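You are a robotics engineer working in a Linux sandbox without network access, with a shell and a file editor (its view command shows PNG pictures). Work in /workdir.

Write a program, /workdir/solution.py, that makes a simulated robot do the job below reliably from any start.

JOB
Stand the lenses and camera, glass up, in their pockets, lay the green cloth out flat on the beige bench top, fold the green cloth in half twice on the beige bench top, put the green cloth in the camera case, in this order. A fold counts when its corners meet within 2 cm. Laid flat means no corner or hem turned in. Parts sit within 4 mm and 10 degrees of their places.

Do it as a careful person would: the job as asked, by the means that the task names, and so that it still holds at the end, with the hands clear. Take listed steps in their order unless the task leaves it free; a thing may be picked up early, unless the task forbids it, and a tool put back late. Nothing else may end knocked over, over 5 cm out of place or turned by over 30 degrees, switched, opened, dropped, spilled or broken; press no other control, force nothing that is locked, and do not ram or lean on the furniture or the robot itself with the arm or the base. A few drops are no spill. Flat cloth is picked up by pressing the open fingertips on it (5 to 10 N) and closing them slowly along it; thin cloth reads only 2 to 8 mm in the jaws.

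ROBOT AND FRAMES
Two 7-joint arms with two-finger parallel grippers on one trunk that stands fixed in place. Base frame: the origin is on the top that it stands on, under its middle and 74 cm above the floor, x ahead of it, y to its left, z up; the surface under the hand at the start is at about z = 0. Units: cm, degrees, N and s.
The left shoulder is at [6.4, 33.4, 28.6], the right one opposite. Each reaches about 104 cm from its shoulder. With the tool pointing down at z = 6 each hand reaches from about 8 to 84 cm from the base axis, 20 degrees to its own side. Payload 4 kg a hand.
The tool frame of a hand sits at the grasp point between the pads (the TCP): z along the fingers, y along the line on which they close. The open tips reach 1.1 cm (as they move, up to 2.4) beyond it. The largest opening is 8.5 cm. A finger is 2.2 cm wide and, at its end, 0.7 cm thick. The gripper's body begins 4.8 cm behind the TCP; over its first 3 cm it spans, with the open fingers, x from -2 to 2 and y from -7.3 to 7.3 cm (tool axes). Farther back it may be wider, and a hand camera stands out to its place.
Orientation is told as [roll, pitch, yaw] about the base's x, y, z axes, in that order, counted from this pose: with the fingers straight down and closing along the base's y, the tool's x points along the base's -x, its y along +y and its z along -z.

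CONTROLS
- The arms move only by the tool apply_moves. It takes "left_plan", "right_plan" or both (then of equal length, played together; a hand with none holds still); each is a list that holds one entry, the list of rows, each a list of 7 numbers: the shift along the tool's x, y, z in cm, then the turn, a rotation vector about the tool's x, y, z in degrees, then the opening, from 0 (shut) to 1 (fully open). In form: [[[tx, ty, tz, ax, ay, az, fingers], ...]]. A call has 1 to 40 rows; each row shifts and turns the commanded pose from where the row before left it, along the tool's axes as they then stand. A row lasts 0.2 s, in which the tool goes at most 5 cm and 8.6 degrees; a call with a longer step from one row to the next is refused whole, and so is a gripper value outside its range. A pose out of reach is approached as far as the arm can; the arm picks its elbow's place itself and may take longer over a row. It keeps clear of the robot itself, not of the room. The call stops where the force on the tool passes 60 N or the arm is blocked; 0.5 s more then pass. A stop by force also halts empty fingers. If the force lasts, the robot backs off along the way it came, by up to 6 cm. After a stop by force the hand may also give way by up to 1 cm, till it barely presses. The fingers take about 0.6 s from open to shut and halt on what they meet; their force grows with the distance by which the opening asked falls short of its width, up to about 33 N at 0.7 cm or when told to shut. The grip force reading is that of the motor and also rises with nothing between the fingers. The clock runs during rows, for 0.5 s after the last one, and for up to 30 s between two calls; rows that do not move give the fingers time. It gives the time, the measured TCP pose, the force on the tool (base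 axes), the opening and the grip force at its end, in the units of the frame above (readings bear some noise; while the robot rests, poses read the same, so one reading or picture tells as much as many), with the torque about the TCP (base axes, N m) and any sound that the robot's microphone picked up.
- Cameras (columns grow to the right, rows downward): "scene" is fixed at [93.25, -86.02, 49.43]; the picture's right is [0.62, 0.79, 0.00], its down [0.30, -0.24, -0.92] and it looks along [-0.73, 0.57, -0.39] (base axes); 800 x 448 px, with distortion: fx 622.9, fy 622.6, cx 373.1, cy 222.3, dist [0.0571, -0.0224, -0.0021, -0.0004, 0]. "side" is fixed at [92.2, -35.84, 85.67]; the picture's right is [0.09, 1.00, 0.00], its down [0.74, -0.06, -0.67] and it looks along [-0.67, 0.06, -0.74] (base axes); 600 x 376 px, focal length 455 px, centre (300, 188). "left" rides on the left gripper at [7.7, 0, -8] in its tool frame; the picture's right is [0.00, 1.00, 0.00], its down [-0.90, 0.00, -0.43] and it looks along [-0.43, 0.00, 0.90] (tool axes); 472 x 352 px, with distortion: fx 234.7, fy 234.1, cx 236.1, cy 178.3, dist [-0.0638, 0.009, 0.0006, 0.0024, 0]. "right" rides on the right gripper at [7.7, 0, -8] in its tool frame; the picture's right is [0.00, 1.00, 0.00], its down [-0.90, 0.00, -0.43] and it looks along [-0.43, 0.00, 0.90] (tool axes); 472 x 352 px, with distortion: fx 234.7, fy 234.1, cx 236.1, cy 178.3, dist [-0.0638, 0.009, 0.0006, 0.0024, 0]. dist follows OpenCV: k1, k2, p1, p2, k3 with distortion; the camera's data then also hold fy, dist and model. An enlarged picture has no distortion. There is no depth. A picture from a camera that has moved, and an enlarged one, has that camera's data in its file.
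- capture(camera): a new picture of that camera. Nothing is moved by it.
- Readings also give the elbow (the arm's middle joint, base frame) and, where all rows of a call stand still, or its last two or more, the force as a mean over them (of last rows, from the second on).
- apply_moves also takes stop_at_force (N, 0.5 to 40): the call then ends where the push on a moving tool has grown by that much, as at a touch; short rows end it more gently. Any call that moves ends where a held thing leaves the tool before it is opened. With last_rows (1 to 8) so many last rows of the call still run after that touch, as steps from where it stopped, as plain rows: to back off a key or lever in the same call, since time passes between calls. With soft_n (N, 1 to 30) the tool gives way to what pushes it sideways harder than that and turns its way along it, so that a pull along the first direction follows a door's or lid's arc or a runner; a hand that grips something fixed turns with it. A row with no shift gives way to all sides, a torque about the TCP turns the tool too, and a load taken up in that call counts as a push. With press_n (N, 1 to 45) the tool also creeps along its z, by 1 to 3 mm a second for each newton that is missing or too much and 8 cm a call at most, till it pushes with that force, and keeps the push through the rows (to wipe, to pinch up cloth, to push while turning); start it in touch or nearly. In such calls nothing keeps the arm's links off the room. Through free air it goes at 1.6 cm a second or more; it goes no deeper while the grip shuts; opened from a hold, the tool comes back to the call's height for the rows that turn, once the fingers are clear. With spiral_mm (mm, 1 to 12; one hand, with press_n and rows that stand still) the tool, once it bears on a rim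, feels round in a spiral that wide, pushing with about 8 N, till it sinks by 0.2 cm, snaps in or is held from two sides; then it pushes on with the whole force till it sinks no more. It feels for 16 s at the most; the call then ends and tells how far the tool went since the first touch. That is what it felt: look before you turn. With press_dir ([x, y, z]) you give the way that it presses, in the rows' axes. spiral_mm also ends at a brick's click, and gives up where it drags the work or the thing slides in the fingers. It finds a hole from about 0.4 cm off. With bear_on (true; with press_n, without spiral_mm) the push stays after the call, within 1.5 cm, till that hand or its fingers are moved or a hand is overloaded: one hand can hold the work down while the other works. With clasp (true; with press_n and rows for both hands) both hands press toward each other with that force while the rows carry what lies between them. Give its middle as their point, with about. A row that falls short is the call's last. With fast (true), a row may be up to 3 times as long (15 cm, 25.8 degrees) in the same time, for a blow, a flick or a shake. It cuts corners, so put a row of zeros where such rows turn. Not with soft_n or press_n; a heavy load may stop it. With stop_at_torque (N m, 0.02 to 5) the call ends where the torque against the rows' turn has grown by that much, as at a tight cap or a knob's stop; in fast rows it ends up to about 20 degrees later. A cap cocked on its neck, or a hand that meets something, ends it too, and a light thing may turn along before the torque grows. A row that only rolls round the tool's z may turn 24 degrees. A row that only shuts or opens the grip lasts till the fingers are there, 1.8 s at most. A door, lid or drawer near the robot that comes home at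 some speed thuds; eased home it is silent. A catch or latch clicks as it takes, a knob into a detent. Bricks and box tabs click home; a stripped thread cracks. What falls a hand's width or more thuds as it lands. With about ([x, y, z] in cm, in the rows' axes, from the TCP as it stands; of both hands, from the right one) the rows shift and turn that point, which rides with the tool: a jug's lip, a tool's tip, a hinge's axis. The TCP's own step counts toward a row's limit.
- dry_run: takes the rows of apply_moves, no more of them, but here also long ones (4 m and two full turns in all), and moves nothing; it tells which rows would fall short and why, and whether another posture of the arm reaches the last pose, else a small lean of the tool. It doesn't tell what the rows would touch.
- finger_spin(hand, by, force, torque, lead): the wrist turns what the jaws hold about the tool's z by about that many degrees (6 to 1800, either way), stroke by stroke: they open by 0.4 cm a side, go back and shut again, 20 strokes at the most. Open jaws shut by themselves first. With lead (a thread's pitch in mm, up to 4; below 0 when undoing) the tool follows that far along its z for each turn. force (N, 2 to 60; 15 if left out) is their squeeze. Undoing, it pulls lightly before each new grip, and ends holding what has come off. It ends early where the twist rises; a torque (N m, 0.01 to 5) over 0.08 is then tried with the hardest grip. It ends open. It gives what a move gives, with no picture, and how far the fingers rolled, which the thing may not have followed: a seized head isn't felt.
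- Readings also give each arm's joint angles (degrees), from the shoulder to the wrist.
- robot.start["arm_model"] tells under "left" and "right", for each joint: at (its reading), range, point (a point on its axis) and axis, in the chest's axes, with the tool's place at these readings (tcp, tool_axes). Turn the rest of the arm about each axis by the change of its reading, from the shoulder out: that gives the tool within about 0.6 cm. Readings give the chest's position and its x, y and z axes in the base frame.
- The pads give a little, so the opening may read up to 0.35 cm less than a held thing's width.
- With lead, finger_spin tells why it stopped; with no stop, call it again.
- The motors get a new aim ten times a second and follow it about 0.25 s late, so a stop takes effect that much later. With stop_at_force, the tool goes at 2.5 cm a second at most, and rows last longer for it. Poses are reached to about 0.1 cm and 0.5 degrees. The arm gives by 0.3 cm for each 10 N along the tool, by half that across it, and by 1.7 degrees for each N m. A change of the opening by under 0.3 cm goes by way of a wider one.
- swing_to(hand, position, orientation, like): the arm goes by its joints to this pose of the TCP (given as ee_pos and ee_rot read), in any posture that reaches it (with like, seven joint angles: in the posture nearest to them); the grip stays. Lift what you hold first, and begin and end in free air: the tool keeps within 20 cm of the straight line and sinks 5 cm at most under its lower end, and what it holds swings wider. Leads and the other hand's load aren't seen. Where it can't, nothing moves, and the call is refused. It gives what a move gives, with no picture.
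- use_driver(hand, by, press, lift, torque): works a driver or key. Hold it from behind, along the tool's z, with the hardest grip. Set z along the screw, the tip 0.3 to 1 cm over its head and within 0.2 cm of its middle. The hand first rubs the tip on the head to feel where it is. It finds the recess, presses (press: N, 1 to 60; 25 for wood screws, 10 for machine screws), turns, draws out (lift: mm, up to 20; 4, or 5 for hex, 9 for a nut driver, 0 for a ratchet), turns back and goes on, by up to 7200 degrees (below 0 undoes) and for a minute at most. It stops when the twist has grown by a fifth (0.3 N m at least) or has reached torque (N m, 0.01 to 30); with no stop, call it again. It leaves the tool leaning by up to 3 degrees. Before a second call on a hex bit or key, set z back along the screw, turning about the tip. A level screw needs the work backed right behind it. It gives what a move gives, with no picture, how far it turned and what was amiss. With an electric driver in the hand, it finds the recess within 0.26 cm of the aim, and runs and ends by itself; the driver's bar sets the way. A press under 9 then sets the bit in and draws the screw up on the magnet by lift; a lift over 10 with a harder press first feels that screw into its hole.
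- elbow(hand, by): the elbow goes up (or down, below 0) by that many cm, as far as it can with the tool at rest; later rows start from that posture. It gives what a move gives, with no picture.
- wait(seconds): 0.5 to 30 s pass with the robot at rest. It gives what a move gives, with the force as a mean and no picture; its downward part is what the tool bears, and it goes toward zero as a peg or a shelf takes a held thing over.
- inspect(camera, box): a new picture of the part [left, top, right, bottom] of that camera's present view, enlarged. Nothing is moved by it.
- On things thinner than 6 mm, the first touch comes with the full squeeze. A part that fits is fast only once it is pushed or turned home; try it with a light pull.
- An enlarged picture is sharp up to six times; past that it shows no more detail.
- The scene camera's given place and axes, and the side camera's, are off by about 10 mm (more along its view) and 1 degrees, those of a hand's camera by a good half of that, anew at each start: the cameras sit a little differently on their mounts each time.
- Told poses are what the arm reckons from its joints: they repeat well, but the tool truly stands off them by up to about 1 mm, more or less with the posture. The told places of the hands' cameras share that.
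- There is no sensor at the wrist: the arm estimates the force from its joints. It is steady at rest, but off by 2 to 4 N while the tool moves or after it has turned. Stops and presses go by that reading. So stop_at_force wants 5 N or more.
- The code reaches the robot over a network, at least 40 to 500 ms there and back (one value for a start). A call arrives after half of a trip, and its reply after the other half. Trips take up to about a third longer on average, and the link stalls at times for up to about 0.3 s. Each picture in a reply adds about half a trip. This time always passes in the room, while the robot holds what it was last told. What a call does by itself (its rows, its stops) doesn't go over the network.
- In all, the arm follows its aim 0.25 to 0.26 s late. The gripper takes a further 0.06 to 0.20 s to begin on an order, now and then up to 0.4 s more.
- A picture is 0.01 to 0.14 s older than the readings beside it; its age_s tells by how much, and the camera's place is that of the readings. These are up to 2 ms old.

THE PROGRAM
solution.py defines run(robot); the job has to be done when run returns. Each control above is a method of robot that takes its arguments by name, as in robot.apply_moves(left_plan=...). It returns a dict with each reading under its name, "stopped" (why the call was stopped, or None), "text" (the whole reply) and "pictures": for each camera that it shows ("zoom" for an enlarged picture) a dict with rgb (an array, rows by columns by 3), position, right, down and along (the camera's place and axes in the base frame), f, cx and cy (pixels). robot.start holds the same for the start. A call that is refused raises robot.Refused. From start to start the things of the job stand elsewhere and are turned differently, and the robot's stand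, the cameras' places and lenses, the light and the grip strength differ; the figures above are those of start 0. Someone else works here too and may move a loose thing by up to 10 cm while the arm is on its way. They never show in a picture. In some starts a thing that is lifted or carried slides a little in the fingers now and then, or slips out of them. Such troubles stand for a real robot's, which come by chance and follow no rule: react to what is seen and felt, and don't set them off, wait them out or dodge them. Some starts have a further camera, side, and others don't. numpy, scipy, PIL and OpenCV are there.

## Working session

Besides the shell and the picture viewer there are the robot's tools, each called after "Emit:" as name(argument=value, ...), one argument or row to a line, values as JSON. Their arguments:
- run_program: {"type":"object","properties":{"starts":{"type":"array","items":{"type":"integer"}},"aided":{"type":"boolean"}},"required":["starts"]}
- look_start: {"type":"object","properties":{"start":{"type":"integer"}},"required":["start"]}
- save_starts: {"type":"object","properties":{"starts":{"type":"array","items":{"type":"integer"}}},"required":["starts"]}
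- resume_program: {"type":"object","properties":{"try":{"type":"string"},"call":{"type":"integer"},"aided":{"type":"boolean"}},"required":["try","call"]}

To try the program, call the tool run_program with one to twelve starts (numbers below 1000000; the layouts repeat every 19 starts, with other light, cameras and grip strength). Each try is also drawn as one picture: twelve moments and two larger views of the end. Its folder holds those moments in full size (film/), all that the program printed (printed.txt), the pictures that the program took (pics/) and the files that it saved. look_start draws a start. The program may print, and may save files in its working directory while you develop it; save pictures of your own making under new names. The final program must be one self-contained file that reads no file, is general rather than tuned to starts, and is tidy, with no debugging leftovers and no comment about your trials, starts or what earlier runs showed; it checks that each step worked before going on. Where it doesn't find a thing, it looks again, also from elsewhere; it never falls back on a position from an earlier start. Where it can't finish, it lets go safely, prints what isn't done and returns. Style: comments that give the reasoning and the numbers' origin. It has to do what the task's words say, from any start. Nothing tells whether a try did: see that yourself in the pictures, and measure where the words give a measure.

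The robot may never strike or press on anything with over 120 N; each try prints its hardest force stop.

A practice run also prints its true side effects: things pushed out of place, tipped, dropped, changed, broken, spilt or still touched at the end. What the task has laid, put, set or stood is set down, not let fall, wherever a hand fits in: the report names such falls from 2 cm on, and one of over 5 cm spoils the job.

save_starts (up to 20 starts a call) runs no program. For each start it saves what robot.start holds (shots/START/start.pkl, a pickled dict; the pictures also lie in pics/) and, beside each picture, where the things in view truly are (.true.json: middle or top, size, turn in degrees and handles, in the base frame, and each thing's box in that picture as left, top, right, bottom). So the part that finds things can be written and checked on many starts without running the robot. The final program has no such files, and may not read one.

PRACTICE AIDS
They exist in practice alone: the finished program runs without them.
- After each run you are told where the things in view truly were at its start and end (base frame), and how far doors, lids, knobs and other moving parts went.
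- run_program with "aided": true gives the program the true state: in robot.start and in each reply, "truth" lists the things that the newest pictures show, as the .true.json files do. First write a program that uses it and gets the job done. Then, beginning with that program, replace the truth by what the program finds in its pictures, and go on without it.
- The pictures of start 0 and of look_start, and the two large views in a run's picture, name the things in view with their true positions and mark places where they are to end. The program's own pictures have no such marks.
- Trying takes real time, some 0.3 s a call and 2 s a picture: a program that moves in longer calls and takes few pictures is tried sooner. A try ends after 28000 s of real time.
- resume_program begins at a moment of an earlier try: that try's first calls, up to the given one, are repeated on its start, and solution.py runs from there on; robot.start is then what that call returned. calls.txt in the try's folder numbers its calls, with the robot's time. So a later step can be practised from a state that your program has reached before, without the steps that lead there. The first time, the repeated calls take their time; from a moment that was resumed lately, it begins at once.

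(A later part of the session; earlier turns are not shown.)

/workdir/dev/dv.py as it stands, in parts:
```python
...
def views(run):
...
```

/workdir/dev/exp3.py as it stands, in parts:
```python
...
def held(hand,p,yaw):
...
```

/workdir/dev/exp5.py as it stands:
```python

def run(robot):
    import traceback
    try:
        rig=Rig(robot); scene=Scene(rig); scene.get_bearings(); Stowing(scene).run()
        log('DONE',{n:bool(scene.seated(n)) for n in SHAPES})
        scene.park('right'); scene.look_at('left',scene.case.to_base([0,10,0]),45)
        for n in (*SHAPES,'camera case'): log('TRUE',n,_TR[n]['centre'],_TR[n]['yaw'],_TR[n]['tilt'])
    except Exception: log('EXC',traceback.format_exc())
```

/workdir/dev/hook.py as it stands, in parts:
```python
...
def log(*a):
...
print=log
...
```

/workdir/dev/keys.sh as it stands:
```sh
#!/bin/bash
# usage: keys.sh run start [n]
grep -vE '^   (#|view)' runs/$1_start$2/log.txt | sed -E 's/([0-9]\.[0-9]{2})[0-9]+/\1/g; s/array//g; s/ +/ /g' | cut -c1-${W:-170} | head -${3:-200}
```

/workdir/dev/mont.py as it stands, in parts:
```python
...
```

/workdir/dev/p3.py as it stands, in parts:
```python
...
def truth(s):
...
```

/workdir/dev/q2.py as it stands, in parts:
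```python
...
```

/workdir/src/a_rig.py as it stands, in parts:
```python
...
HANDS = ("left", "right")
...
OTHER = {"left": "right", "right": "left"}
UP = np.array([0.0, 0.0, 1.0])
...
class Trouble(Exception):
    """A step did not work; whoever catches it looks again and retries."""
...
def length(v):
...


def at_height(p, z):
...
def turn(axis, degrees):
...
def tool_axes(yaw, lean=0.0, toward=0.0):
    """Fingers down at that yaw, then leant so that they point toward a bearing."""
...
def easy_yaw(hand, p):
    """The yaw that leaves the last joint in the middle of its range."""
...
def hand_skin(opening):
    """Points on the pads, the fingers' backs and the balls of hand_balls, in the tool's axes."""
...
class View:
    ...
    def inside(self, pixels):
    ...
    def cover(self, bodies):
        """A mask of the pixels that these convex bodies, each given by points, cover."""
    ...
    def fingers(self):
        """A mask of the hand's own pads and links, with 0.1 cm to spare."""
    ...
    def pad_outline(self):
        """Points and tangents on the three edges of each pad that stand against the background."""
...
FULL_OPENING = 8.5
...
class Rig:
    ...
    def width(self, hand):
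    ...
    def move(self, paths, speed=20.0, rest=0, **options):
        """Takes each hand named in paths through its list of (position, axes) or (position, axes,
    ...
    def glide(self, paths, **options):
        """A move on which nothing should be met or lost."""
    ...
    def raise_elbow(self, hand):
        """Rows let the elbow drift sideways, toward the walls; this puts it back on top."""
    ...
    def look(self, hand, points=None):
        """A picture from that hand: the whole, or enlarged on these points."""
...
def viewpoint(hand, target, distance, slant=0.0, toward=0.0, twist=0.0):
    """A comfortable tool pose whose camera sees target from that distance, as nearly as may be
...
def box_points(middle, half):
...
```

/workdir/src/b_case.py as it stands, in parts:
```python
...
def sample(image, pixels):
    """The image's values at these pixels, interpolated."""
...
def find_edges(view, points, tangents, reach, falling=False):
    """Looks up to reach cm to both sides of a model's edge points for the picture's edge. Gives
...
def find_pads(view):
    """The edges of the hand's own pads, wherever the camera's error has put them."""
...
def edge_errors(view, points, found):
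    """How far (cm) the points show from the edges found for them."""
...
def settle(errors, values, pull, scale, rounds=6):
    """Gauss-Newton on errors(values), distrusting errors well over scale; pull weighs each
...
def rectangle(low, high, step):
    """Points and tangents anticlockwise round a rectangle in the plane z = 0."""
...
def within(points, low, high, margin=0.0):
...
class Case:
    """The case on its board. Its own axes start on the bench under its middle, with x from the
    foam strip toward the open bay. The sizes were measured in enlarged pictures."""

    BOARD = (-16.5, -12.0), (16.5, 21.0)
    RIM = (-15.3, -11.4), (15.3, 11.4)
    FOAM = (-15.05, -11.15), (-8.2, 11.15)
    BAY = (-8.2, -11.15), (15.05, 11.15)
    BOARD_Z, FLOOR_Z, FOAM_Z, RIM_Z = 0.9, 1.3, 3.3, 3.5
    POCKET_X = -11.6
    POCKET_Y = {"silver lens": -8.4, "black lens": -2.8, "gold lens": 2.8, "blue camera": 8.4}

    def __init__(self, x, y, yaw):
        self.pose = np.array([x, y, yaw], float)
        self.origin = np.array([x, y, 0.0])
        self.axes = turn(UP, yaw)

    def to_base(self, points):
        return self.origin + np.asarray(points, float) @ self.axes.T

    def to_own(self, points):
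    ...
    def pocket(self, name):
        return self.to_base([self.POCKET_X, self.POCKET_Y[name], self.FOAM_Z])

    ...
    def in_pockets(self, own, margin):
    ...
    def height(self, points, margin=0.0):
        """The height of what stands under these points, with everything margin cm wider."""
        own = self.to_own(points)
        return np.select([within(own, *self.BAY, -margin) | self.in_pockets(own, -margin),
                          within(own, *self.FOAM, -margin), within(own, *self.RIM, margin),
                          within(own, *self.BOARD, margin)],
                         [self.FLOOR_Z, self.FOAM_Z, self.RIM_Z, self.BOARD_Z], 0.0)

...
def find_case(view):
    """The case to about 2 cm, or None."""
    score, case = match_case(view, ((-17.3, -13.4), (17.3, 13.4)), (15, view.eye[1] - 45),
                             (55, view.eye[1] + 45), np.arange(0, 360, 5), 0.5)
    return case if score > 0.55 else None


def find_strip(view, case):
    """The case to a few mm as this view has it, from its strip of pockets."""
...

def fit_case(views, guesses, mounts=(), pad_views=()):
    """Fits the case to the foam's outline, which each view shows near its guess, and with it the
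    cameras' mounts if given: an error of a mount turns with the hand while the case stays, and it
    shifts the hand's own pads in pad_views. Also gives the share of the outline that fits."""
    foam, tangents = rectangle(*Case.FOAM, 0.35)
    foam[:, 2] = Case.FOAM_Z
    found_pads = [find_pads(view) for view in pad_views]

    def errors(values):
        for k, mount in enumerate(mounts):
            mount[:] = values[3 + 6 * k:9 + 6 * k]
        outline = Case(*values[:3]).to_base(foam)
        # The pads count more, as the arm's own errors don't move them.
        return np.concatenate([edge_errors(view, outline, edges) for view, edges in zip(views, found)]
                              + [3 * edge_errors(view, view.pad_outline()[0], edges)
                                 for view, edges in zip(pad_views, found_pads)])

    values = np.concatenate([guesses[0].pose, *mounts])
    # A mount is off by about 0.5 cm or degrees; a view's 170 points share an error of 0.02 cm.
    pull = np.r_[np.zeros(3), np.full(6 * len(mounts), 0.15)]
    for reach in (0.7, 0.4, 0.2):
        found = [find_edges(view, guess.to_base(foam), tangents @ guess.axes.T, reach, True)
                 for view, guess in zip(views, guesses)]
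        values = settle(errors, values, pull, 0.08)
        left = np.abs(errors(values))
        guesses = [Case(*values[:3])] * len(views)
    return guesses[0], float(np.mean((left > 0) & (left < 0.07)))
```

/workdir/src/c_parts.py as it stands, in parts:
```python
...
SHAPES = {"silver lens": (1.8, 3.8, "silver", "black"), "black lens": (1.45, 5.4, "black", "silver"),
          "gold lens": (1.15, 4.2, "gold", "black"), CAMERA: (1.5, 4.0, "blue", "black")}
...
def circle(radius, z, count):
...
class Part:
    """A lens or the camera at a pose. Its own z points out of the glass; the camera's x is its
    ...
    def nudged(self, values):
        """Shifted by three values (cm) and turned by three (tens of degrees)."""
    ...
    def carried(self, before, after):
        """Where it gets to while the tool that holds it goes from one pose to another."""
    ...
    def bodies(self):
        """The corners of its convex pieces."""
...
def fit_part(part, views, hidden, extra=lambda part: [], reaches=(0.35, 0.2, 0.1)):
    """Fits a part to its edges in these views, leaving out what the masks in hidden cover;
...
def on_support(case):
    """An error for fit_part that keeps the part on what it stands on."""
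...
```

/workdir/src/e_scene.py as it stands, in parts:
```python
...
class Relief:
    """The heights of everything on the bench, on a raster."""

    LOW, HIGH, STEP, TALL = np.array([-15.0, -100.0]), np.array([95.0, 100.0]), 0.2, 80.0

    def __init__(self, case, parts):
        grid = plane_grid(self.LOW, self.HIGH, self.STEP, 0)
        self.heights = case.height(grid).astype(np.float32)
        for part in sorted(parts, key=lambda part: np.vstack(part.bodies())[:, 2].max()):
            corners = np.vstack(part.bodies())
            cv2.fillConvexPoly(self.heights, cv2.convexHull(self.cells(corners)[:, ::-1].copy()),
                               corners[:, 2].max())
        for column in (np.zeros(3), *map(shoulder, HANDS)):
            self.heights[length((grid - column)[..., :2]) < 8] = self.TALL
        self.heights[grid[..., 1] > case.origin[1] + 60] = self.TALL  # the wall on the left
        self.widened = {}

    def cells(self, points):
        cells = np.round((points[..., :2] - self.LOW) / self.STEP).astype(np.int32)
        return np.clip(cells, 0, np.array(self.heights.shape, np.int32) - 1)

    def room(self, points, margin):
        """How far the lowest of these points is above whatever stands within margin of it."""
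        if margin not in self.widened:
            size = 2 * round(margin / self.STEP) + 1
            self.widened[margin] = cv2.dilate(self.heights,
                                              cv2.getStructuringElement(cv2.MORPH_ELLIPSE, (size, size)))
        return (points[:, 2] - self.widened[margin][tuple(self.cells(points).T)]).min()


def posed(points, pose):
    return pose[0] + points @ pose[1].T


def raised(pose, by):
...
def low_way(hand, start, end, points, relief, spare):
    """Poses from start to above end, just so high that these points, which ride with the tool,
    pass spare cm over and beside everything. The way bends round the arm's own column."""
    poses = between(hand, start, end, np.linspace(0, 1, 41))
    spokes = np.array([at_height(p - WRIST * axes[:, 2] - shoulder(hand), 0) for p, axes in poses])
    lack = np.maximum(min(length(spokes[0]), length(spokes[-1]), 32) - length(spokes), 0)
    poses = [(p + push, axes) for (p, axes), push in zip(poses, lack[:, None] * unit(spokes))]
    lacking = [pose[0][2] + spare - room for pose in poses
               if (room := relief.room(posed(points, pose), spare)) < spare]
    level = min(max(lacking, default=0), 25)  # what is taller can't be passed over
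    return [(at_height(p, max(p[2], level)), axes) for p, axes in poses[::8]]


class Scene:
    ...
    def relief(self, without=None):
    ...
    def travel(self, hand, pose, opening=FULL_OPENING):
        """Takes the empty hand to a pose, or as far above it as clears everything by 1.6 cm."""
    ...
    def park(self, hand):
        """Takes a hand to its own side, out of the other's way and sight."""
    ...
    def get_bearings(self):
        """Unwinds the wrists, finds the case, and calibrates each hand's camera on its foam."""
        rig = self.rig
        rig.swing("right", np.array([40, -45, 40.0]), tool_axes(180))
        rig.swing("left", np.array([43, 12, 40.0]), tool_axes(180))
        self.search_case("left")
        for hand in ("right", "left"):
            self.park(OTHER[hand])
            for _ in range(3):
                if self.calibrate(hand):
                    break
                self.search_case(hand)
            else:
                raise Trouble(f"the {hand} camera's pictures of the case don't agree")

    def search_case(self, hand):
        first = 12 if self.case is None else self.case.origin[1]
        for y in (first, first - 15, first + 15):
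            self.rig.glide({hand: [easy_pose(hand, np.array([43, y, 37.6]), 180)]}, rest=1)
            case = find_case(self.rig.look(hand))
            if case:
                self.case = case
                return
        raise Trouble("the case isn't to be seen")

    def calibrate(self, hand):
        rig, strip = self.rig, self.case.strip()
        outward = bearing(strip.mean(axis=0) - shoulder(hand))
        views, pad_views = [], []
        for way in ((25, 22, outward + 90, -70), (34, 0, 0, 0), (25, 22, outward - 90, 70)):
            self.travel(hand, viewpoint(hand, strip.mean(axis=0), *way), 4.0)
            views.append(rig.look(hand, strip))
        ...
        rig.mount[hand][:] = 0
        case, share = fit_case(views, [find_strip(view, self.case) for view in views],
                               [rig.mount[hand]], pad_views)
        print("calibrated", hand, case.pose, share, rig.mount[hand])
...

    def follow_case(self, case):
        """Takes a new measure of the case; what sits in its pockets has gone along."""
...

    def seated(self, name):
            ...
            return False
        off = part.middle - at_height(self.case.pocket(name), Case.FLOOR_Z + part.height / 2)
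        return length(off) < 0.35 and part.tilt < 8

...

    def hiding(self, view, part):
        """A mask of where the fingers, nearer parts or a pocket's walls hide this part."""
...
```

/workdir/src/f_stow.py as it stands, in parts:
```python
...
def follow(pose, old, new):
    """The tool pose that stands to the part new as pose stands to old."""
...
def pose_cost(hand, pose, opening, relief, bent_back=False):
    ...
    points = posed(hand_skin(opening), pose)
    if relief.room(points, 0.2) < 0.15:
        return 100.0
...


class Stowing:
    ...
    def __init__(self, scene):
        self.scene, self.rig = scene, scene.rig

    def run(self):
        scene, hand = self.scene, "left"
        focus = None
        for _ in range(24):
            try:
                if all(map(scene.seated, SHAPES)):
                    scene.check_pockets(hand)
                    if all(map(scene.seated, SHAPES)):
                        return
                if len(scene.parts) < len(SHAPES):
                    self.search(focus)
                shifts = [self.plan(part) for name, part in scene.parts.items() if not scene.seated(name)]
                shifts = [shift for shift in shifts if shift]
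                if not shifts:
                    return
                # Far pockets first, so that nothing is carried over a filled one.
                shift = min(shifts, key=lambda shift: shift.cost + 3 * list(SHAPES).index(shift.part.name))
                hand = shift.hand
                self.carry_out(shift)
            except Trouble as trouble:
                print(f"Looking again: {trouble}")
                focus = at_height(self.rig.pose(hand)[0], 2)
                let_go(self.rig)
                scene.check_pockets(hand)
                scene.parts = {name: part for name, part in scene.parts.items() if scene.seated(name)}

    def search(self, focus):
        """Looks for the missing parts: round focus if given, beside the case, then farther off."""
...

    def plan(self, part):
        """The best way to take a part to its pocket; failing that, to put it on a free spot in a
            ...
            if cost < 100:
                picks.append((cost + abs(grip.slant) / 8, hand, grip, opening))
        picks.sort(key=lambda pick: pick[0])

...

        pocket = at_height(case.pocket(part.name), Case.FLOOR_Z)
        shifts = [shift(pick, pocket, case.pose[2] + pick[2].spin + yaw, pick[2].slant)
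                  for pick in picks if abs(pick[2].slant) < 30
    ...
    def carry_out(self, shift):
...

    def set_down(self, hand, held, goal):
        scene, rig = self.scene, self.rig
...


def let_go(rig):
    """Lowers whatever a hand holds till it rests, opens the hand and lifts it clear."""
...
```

```bash
cd /workdir && python3 - <<'EOF'
import re
def sub(f,a,b,n=1):
    s=open(f).read(); assert s.count(a)>=1,(f,a); 
    if n==1: assert s.count(a)==1,(f,a,s.count(a))
    open(f,'w').write(s.replace(a,b))
B='src/b_case.py'
sub(B,"BOARD_Z, FLOOR_Z, FOAM_Z, RIM_Z = 0.9, 1.3, 3.3, 3.5","BOARD_Z, BAY_Z, POCKET_Z, FOAM_Z, RIM_Z = 0.9, 1.3, 1.7, 3.3, 3.5")
sub(B,"""        self.axes = turn(UP, yaw)

""","""        self.axes = turn(UP, yaw)
        self.board = self  # the case is loose; if it slides, the board keeps its first axes

""")
sub(B,"self.POCKET_Y[name], self.FOAM_Z])","self.POCKET_Y[name], self.POCKET_Z])")
sub(B,"""        return np.select([within(own, *self.BAY, -margin) | self.in_pockets(own, -margin),
                          within(own, *self.FOAM, -margin), within(own, *self.RIM, margin),
                          within(own, *self.BOARD, margin)],
                         [self.FLOOR_Z, self.FOAM_Z, self.RIM_Z, self.BOARD_Z], 0.0)""",
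"""        return np.select([within(own, *self.BAY, -margin), self.in_pockets(own, -margin),
                          within(own, *self.FOAM, -margin), within(own, *self.RIM, margin),
                          within(self.board.to_own(points), *self.BOARD, margin)],
                         [self.BAY_Z, self.POCKET_Z, self.FOAM_Z, self.RIM_Z, self.BOARD_Z], 0.0)""")
s=open(B).read(); i=s.index('def fit_case(')
s=s[:i]+'''def fit_case(views, guesses, parts=(), mounts=(), pad_views=()):
    """Fits the case to the foam's outline, which each view shows near its guess unless these parts
    hide it, and with it the cameras' mounts if given: an error of a mount turns with the hand while
    the case stays, and it shifts the hand's own pads in pad_views. Also gives the share of the
    outline that fits."""
    foam, tangents = rectangle(*Case.FOAM, 0.35)
    foam[:, 2] = Case.FOAM_Z
    found_pads = [find_pads(view) for view in pad_views]
    shown = []
    for view, guess in zip(views, guesses):
        pixels = view.pixels(guess.to_base(foam))
        hidden = view.fingers() | view.cover(body for part in parts for body in part.bodies())
        shown.append(view.inside(pixels) & (sample(hidden, pixels) == 0))
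    if min(map(np.sum, shown)) < 30:
        return guesses[0], 0.0

    def errors(values):
        for k, mount in enumerate(mounts):
            mount[:] = values[3 + 6 * k:9 + 6 * k]
        outline = Case(*(first + values[:3])).to_base(foam)
        # The pads count more, as the arm's own errors don't move them.
        return np.concatenate([edge_errors(view, outline[part], edges)
                               for view, part, edges in zip(views, shown, found)]
                              + [3 * edge_errors(view, view.pad_outline()[0], edges)
                                 for view, edges in zip(pad_views, found_pads)])

    first = guesses[0].pose
    values = np.concatenate([np.zeros(3), *mounts])
    # A mount is off by about 0.5 cm or degrees; a view's 170 points share an error of 0.02 cm.
    # A single view may miss both ends of the foam; the guess then holds in that direction.
    pull = np.r_[np.full(3, float(len(views) == 1)) * (1, 1, 0), np.full(6 * len(mounts), 0.15)]
    for reach in (0.7, 0.4, 0.2):
        found = [find_edges(view, guess.to_base(foam[part]), tangents[part] @ guess.axes.T, reach, True)
                 for view, guess, part in zip(views, guesses, shown)]
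        values = settle(errors, values, pull, 0.08)
        left = np.abs(errors(values))
        guesses = [Case(*(first + values[:3]))] * len(views)
    return guesses[0], float(np.mean((left > 0) & (left < 0.07)))
'''
open(B,'w').write(s)

E='src/e_scene.py'
sub(E,"LOW, HIGH, STEP, TALL = np.array([-15.0, -100.0]), np.array([95.0, 100.0]), 0.2, 80.0","LOW, HIGH, STEP = np.array([-15.0, -100.0]), np.array([95.0, 100.0]), 0.2")
sub(E,"""        for column in (np.zeros(3), *map(shoulder, HANDS)):
            self.heights[length((grid - column)[..., :2]) < 8] = self.TALL
        self.heights[grid[..., 1] > case.origin[1] + 60] = self.TALL  # the wall on the left
""","""        self.wall_y = case.board.origin[1] + 63  # on the left, at the bench's end
""")
sub(E,"""        return (points[:, 2] - self.widened[margin][tuple(self.cells(points).T)]).min()
""","""        return (points[:, 2] - self.widened[margin][tuple(self.cells(points).T)]).min()

    def cramped(self, points):
        \"\"\"Whether any of these points comes near the wall, the trunk or an arm's column.\"\"\"
        columns = np.array([np.zeros(3), *map(shoulder, HANDS)])
        return points[:, 1].max() > self.wall_y - 3 or length((points[:, None] - columns)[..., :2]).min() < 8
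""")
sub(E,"""    lacking = [pose[0][2] + spare - room for pose in poses
               if (room := relief.room(posed(points, pose), spare)) < spare]
    level = min(max(lacking, default=0), 25)  # what is taller can't be passed over
    return [(at_height(p, max(p[2], level)), axes) for p, axes in poses[::8]]
""","""    needed = [pose[0][2] + spare - relief.room(posed(points, pose), spare) for pose in poses]
    level = max((z for z, (p, _) in zip(needed, poses) if z > p[2]), default=0)
    return [(at_height(p, max(p[2], z)), axes)
            for z, (p, axes) in zip([level] * 6 + needed[-1:], poses[::8] + poses[-1:])]
""")
sub(E,"""                               [rig.mount[hand]], pad_views)""","""                               mounts=[rig.mount[hand]], pad_views=pad_views)""")
s=open(E).read(); i=s.index('    def follow_case('); j=s.index('    def hiding(')
s=s[:i]+'''    def seat(self, name):
        """The part as it stands in its pocket."""
        return Part(name, self.case.pocket(name) + SHAPES[name][1] / 2 * UP, self.case.axes)

    def seated(self, name):
        """Whether the part was last seen in its pocket, inside the job's 4 mm and 10 degrees."""
        part = self.parts.get(name)
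        return part is not None and length(part.middle - self.seat(name).middle) < 0.35 and part.tilt < 8

    def follow_case(self, case):
        """Takes a new measure of the case; what sits in its pockets has gone along."""
        seated = list(filter(self.seated, SHAPES))
        case.board = self.case.board
        self.case = case
        self.parts.update({name: self.seat(name) for name in seated})

    def measure_case(self, hand):
        """Finds the case again from above, also if it was moved. The grip stays."""
        rig = self.rig
        for _ in range(3):
            strip = self.case.strip()
            self.travel(hand, viewpoint(hand, strip.mean(axis=0), 27, 15, 180), rig.opening[hand])
            view = rig.look(hand, strip)
            case, share = max((fit_case([view], [guess], self.parts.values())
                               for guess in (self.case, find_strip(view, self.case))), key=lambda fit: fit[1])
            print("case", case.pose, share)
            if share > 0.7:
                return self.follow_case(case)
            self.follow_case(self.search_case(hand))
        raise Trouble("the pockets aren't to be seen")

    def check_pockets(self, hand):
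        """Measures the parts believed to be in their pockets, and forgets those that aren't there."""
        self.rig.move({hand: [(*raised(self.rig.pose(hand), 2), FULL_OPENING)]})
        self.measure_case(hand)
        for name in list(filter(self.seated, SHAPES)):
            part = self.parts[name]
            view = self.rig.look(hand, box_points(part.middle + UP, 3.0))
            self.parts[name], share = fit_part(part, [view], [self.hiding(view, part)], on_support(self.case))
            print("pocket", name, self.parts[name].middle - part.middle, self.parts[name].tilt, share)
            if share < 0.55 or not self.seated(name):
                del self.parts[name]

'''+s[j:]
s=s.replace('''        self.search_case("left")
''','''        self.case = self.search_case("left")
''').replace('''                self.search_case(hand)
            else:''','''                self.case = self.search_case(hand)
            else:''').replace('''                self.case = case
                return
        raise Trouble("the case isn't''','''                return case
        raise Trouble("the case isn't''')
open(E,'w').write(s)

F='src/f_stow.py'
sub(F,"Case.FLOOR_Z + part.height","Case.POCKET_Z + part.height")
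sub(F,"""    if relief.room(points, 0.2) < 0.15:""","""    if relief.room(points, 0.2) < 0.15 or relief.cramped(points):""")
sub(F,"""        pocket = at_height(case.pocket(part.name), Case.FLOOR_Z)
        shifts = [shift(pick, pocket, case.pose[2]""","""        shifts = [shift(pick, case.pocket(part.name), case.pose[2]""")
sub(F,"picks.append((cost + abs(grip.slant) / 8, hand, grip, opening))","""cost += abs(grip.slant) / 8 + 4 * self.failures[part.name, hand, grip.slant]
                picks.append((cost, hand, grip, opening))""")
s=open(F).read(); i=s.index('        self.scene, self.rig = scene, scene.rig'); j=s.index('    def search(')
s=s[:i]+'''        self.scene, self.rig = scene, scene.rig
        self.failures = collections.Counter()

    def run(self):
        scene, shift, focus = self.scene, None, None
        for _ in range(16):  # four parts, each stood up first, and as many tries again
            try:
                if focus is not None:
                    let_go(self.rig)
                if shift and (focus is not None or scene.seated(shift.part.name)):
                    scene.check_pockets(shift.hand)
                if len(scene.parts) < len(SHAPES):
                    self.search(shift.goal.middle if shift and focus is None else focus)
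                focus = None
                shifts = [self.plan(part) for name, part in scene.parts.items() if not scene.seated(name)]
                if not any(shifts):
                    return
                # Far pockets first, so that nothing is carried over a filled one.
                shift = min(filter(None, shifts),
                            key=lambda shift: shift.cost + 3 * list(SHAPES).index(shift.part.name))
                self.carry_out(shift)
            except Trouble as trouble:
                print(f"Looking again: {trouble}")
                focus = at_height(self.rig.pose(shift.hand if shift else "left")[0], 2)
                scene.parts = {name: part for name, part in scene.parts.items() if scene.seated(name)}
                if shift:
                    self.failures[shift.part.name, shift.hand, shift.grip.slant] += 1

'''+s[j:]
i=s.index('    def set_down('); j=s.index('def let_go(')
s=s[:i]+'''    def insert(self, hand, held):
        """Lowers the held part into its pocket, after measuring both from one posture so that the
        arm's errors cancel. Gives how far (cm) it stays above the pocket's floor."""
        scene, rig = self.scene, self.rig
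        goal = scene.seat(held.name)
        if held.axes[:, 0] @ goal.axes[:, 0] < 0:  # the camera fits either way round
            goal = Part(goal.name, goal.middle, goal.axes @ turn(UP, 180))
        pose = follow(rig.pose(hand), held, goal)
        self.lower(hand, pose, Case.FOAM_Z - Case.POCKET_Z + 0.5)
        if 0.9 < rig.pose(hand)[0][2] - pose[0][2] < 1.9:  # on the foam, 1.6 cm over the floor
            rig.move({hand: [rig.pose(hand)]}, press_n=9, spiral_mm=3, press_dir=(-pose[1][2]).tolist())
        print("short", rig.pose(hand)[0][2] - pose[0][2])
        return rig.pose(hand)[0][2] - pose[0][2]

'''+s[j:]
open(F,'w').write(s)
EOF
sed -n '/def carry_out/,$p' src/f_stow.py | head -30
```

```text
    def carry_out(self, shift):
        scene, rig, hand = self.scene, self.rig, shift.hand
        print("shift", shift.part.name, hand, shift.cost, shift.grip.slant, shift.opening, shift.goal.middle)
        scene.park(OTHER[hand])
        held = self.pick_up(shift)
        del scene.parts[held.name]
        p, axes = before = rig.pose(hand)
        points = np.vstack([hand_skin(shift.grip.width), (np.vstack(held.bodies()) - p) @ axes])
        upright = shift.goal_pose[0], tool_axes(easy_yaw(hand, shift.goal.middle))
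        # Carried low, it falls little and stays near if it slips.
        way = [before]
        for pose in [upright] * shift.bent_back + [shift.goal_pose]:
            way += low_way(hand, way[-1], pose, points, scene.relief(), 1.2)
        rig.glide({hand: way[1:]}, speed=12, rest=1)
        rig.raise_elbow(hand)
        self.set_down(hand, held.carried(before, rig.pose(hand)), shift.goal)

    def pick_up(self, shift):
        """Takes a last look from just above the part and grips it. Gives its pose."""
        scene, rig, hand, part = self.scene, self.rig, shift.hand, shift.part
        scene.travel(hand, raised(shift.grip.pose, 3.0), shift.opening)
        view = rig.look(hand, box_points(part.middle, 3.2))
        hidden = [scene.hiding(view, part)]
        seen, share = max((fit_part(part.nudged(np.r_[off, 0, 0, 0]), [view], hidden, on_support(scene.case))
                           for off in (np.zeros(3), *circle(0.35, 0, 6))), key=lambda fit: fit[1])
        print("close", seen.middle, seen.middle - part.middle, seen.tilt, share)
        if share < 0.5:
            raise Trouble(f"the {part.name} isn't where it was")
        pose = follow(shift.grip.pose, part, seen)
        rig.glide({hand: [(at_height(pose[0], rig.pose(hand)[0][2] - 0.5), pose[1]), pose]},
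```

```bash
cd /workdir && python3 - <<'EOF'
F='src/f_stow.py'
s=open(F).read()
i=s.index('    def carry_out('); j=s.index('def let_go(')
s=s[:i]+'''    def carry_out(self, shift):
        scene, rig, hand, goal = self.scene, self.rig, shift.hand, shift.goal
        print("shift", goal.name, hand, shift.cost, shift.grip.slant, shift.opening, goal.middle)
        scene.park(OTHER[hand])
        self.pick_up(shift)
        del scene.parts[goal.name]
        if shift.bent_back:
            self.carry(hand, (shift.goal_pose[0], tool_axes(easy_yaw(hand, goal.middle))))
        if within(scene.case.to_own(goal.middle), *Case.FOAM):
            goal = self.insert(shift)
        else:
            self.carry(hand, shift.goal_pose)
            if self.lower(hand, goal, 0.0) > 1.0:
                raise Trouble(f"something is in the way of the {goal.name}")
        rig.move({hand: [(*rig.pose(hand), rig.width(hand) + 1.3)]}, speed=4, rest=1)
        rig.move({hand: [raised(rig.pose(hand), 4.5)]}, speed=8)
        scene.parts[goal.name] = goal

    def load(self, hand):
        """The held part, in the base frame."""
        return self.held.carried(self.held_at, self.rig.pose(hand))

    def pick_up(self, shift):
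        """Takes a last look from just above the part and grips it."""
        scene, rig, hand, part = self.scene, self.rig, shift.hand, shift.part
        scene.travel(hand, raised(shift.grip.pose, 3.0), shift.opening)
        view = rig.look(hand, box_points(part.middle, 3.2))
        hidden = [scene.hiding(view, part)]
        seen, share = max((fit_part(part.nudged(np.r_[off, 0, 0, 0]), [view], hidden, on_support(scene.case))
                           for off in (np.zeros(3), *circle(0.35, 0, 6))), key=lambda fit: fit[1])
        print("close", seen.middle, seen.middle - part.middle, seen.tilt, share)
        if share < 0.65 or seen.axis @ part.axis < 0.9:
            raise Trouble(f"the {part.name} isn't where it was")
        pose = follow(shift.grip.pose, part, seen)
        rig.glide({hand: [(at_height(pose[0], rig.pose(hand)[0][2] - 0.5), pose[1]), pose]},
                  speed=2.5, stop_at_force=9)
        rig.move({hand: [(*pose, shift.grip.width - 1.2)]}, speed=4, rest=2)
        if not -0.6 < rig.width(hand) - shift.grip.width < 0.25:
            raise Trouble(f"the fingers didn't close on the {part.name}")
        self.held, self.held_at = seen, pose

    def carry(self, hand, pose):
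        """Takes the held part to above a pose. Carried low, it falls little if it slips."""
        rig = self.rig
        p, axes = rig.pose(hand)
        points = np.vstack([hand_skin(round(rig.width(hand), 1)), (np.vstack(self.load(hand).bodies()) - p) @ axes])
        rig.glide({hand: low_way(hand, (p, axes), pose, points, self.scene.relief(), 1.4)}, speed=12, rest=1)
        rig.raise_elbow(hand)

    def measure_held(self, hand):
        """Finds where the part really is in the fingers. It can slide and swivel between the pads,
        mostly downward, but stays midway between them and square to them."""
        held = self.load(hand)
        view = self.rig.look(hand, box_points(held.middle, 3.2))
        across = view.tool[1][:, 1]
        level = np.cross(across, UP)

        def pads(part):
            off = part.middle - held.middle
            return [3 * off @ across, 2 * off @ level, 0.5 * off[2], 6 * part.axis @ across]

        starts = [np.r_[side * level - down * UP, swivel * across] for down in (0, 0.4, 0.8, 1.3)
                  for side, swivel in ((0, 0), (0, -1.2), (0, 1.2), (0.4, 0), (-0.4, 0))]
        seen, share = max((fit_part(held.nudged(start), [view], [view.fingers()], pads) for start in starts),
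                          key=lambda fit: fit[1])
        print("held", seen.middle, seen.middle - held.middle, seen.tilt, share)
        if share < 0.55:
            raise Trouble(f"the {held.name} has turned in the fingers")
        self.held, self.held_at = seen, view.tool

    def lower(self, hand, goal, depth):
        """Lowers the held part to goal, which lies in a hole of that depth, till it meets something.
        Gives how far (cm) it stays above."""
        rig = self.rig
        self.measure_held(hand)
        pose = follow(rig.pose(hand), self.held, goal)
        mouth = raised(pose, depth + 0.5)
        rig.glide({hand: [raised(mouth, max(rig.pose(hand)[0][2] - mouth[0][2], 0)), mouth]}, speed=6, rest=1)
        rig.move({hand: [raised(pose, -0.1)]}, speed=2, stop_at_force=9)
        if rig.width(hand) < rig.opening[hand] + 0.5:
            raise Trouble(f"the {goal.name} has slipped out")
        if depth and abs(rig.pose(hand)[0][2] - pose[0][2] - depth) < 0.4:  # it sits on the rim
            rig.move({hand: [rig.pose(hand)]}, press_n=9, spiral_mm=3, press_dir=(-pose[1][2]).tolist())
        print("short", rig.pose(hand)[0][2] - pose[0][2])
        return rig.pose(hand)[0][2] - pose[0][2]

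    def insert(self, shift):
        """Stands the held part in its pocket. Both are measured from one posture just before, so
        that the arm's errors cancel."""
        scene, rig, hand = self.scene, self.rig, shift.hand
        planned_for = scene.case.origin, scene.case.axes

        def goal():
            return shift.goal.carried(planned_for, (scene.case.origin, scene.case.axes))

        for _ in range(3):
            self.carry(hand, follow(shift.goal_pose, shift.goal, goal()))
            case, share = fit_case([rig.look(hand)], [scene.case], [self.load(hand), *scene.parts.values()])
            print("case near", case.pose, share)
            if share > 0.7 and length(case.pocket(shift.part.name) - scene.case.pocket(shift.part.name)) < 0.6:
                scene.follow_case(case)
                if self.lower(hand, goal(), Case.FOAM_Z - Case.POCKET_Z) < 0.6:
                    return goal()
            rig.move({hand: [raised(rig.pose(hand), 8)]}, speed=6)
            scene.measure_case(hand)
        raise Trouble(f"the {shift.part.name} doesn't go into its pocket")


'''+s[j:]
s=s.replace('''        self.failures = collections.Counter()
''','''        self.failures = collections.Counter()
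        self.held = self.held_at = None  # the part in the fingers, and the tool's pose when it was there
''')
open(F,'w').write(s)
EOF
cat > dev/q3.py <<'EOF'
import sys; sys.path.insert(0,'dev')
from dv import *
for s in (31,34,13,22,25,28):
    V=views(f'009_start{s}')
    L=open(f'runs/009_start{s}/log.txt').read().split('\n')
    ns=[int(L[i-1].split()[1]) for i,l in enumerate(L) if l.startswith('case ')][:9]
    out=[]
    for n in ns:
        v=V[n]; t=v.truth['camera case']; c=Case(*t['centre'][:2],t['yaw']-90)
        ps=[Part(k,v.truth[k]['centre'],c.axes) for k in SHAPES]
        c2,sh=fit_case([v],[c],ps); c3,sh3=fit_case([v],[Case(*(c.pose+(1.5,0,0)))],ps); c4,sh4=fit_case([v],[Case(*(c.pose+(0,2,0)))],ps)
        out.append('%s %.2f/%.2f/%.2f'%((c2.pocket('gold lens')-c.pocket('gold lens'))[:2],sh,sh3,sh4))
    print(s,*out)
    for h,k in (('right',2),('left',8)):
        vs=[V[k],V[k+2],V[k+4]]; m=vs[0].mount; old=m.copy(); m[:]=0; c=Case(36.5,V[2].truth['camera case']['centre'][1],0)
        c,sh=fit_case(vs,[find_strip(v,c) for v in vs],mounts=[m],pad_views=[V[k+1],V[k+3],V[k+5]]); print('   ',c.pose,round(sh,2),m-old)
EOF
OMP_NUM_THREADS=1 python3 dev/q3.py
```

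```text
31 [-0.01  0.02] 0.99/0.28/0.83 [0.05 0.03] 1.00/0.21/0.80 [ 0.04 -0.04] 1.00/0.18/0.93 [ 0.07 -0.03] 1.00/0.77/0.69 [0.01 0.02] 0.99/0.27/0.76 [ 0.05 -0.  ] 1.00/0.20/0.73 [ 0.02 -0.06] 1.00/0.30/0.51 [ 0.05 -0.1 ] 1.00/0.26/0.76 [ 0.01 -0.01] 0.97/0.23/0.73
    [36.54 20.94 -0.13] 0.97 [-0.    0.    0.    0.    0.   -0.01]
    [36.53 21.04  0.03] 0.97 [-0. -0. -0. -0.  0.  0.]
34 [ 0.06 -0.06] 0.95/0.31/0.84 [-0.08  0.05] 0.87/0.53/0.76 [-0.04  0.05] 1.00/0.38/1.00 [-0.03  0.12] 0.99/0.30/0.83 [-0.03  0.07] 1.00/0.18/0.92 [0.01 0.02] 0.98/0.44/0.89
    [36.55 -9.09 -0.35] 0.96 [-0.   -0.   -0.   -0.    0.   -0.01]
    [36.47 -9.    0.03] 0.98 [-0.  0.  0.  0.  0. -0.]
13 [ 0.09 -0.1 ] 1.00/0.36/0.72 [ 0.03 -0.27] 1.00/0.16/0.91 [ 0.12 -0.11] 0.94/0.08/0.83 [ 0.01 -0.07] 0.94/0.51/0.83 [-0.05  0.12] 1.00/0.40/0.80 [0.08 0.  ] 0.99/0.17/0.90 [ 0.05 -0.23] 1.00/0.18/0.79 [ 0.07 -0.05] 1.00/0.19/0.92 [ 0.1  -0.01] 1.00/0.06/0.89
    [36.35 -9.   -0.25] 0.92 [-0. -0. -0. -0.  0. -0.]
    [36.55 -9.23 -0.13] 0.91 [ 0.   -0.   -0.   -0.01 -0.01  0.02]
22 [0.08 0.01] 1.00/0.22/0.73 [0.06 0.04] 0.99/0.38/0.76 [0.08 0.02] 1.00/0.44/0.86 [0.06 0.08] 1.00/0.25/0.74 [ 0.07 -0.04] 0.99/0.82/0.69 [0.08 0.  ] 1.00/0.32/0.77 [0.08 0.1 ] 1.00/0.15/0.87 [0.03 0.04] 1.00/0.25/0.77 [0.06 0.04] 0.99/0.26/0.72
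    [36.54 21.08 -0.02] 0.98 [ 0.  0.  0.  0. -0.  0.]
    [36.56 20.96 -0.11] 0.94 [ 0.  0.  0.  0. -0. -0.]
25 [0.04 0.03] 1.00/0.52/0.89 [-0.02 -0.09] 1.00/0.32/0.83 [-0.02 -0.04] 0.98/0.45/0.71 [-0.04 -0.06] 0.87/0.20/0.84 [-0.02  0.13] 1.00/0.32/0.80 [0.04 0.01] 0.90/0.26/0.85 [0.07 0.07] 1.00/0.15/1.00 [0.07 0.11] 1.00/0.26/0.79 [0.05 0.06] 1.00/0.19/0.96
    [36.51 -9.08 -0.03] 0.97 [-0. -0. -0. -0.  0. -0.]
    [36.52 -8.98 -0.02] 0.96 [ 0. -0. -0. -0. -0.  0.]
28 [0.09 0.07] 0.99/0.34/0.81 [0.14 0.02] 1.00/0.61/0.76 [0.05 0.06] 0.99/0.17/0.97 [0.1  0.06] 1.00/0.26/0.78 [0.07 0.06] 0.98/0.18/0.84 [0.1  0.07] 0.99/0.25/0.78 [0.08 0.1 ] 1.00/0.15/0.91 [0.07 0.04] 1.00/0.15/0.85 [0.09 0.04] 1.00/0.32/0.75
    [36.54 21.02  0.04] 0.97 [-0.  0. -0.  0.  0. -0.]
    [36.6  21.08  0.15] 0.98 [-0. -0. -0. -0.  0. -0.]
```

```bash
cd /workdir && python3 - <<'EOF'
def sub(f,a,b):
    s=open(f).read(); assert s.count(a)==1,(f,a,s.count(a)); open(f,'w').write(s.replace(a,b))
sub('src/f_stow.py',"if share > 0.7 and length","if share > 0.8 and length")
sub('src/e_scene.py',"""        for _ in range(3):
            strip = self.case.strip()""","""        for enough in (0.87, 0.8, 0.7):  # the long sides alone make up 0.77
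            strip = self.case.strip()""")
sub('src/e_scene.py',"if share > 0.7:","if share > enough:")
EOF
cat src/*.py dev/hook.py dev/exp5.py > solution.py && python3 -m pyflakes solution.py 2>/dev/null | head; python3 -c "import ast;ast.parse(open('solution.py').read())"; OMP_NUM_THREADS=1 timeout 500 python3 dev/p3.py 15 8 2>&1 | tail -20 | cut -c1-160
```

```text
15 gol r c5 b0 s0.79| sil l c11 b50 s1.64[45.5  3. ] z[ 0.55 -0.54 -0.64]| sil l c4 b0 s0.73| blu l c4 b0 s0.64| bla l c11 b50 s1.64[45.5  0. ] z[ 0.52 -0.56 -0
8 sil l c6 b-12 s0.81| bla r c6 b12 s0.88| gol r c5 b12 s0.74| blu l c15 b50 s1.64[ 48.5 -21. ] z[ 0.61 -0.47 -0.64]| blu r c8 b-12 s0.81| True 4s
```

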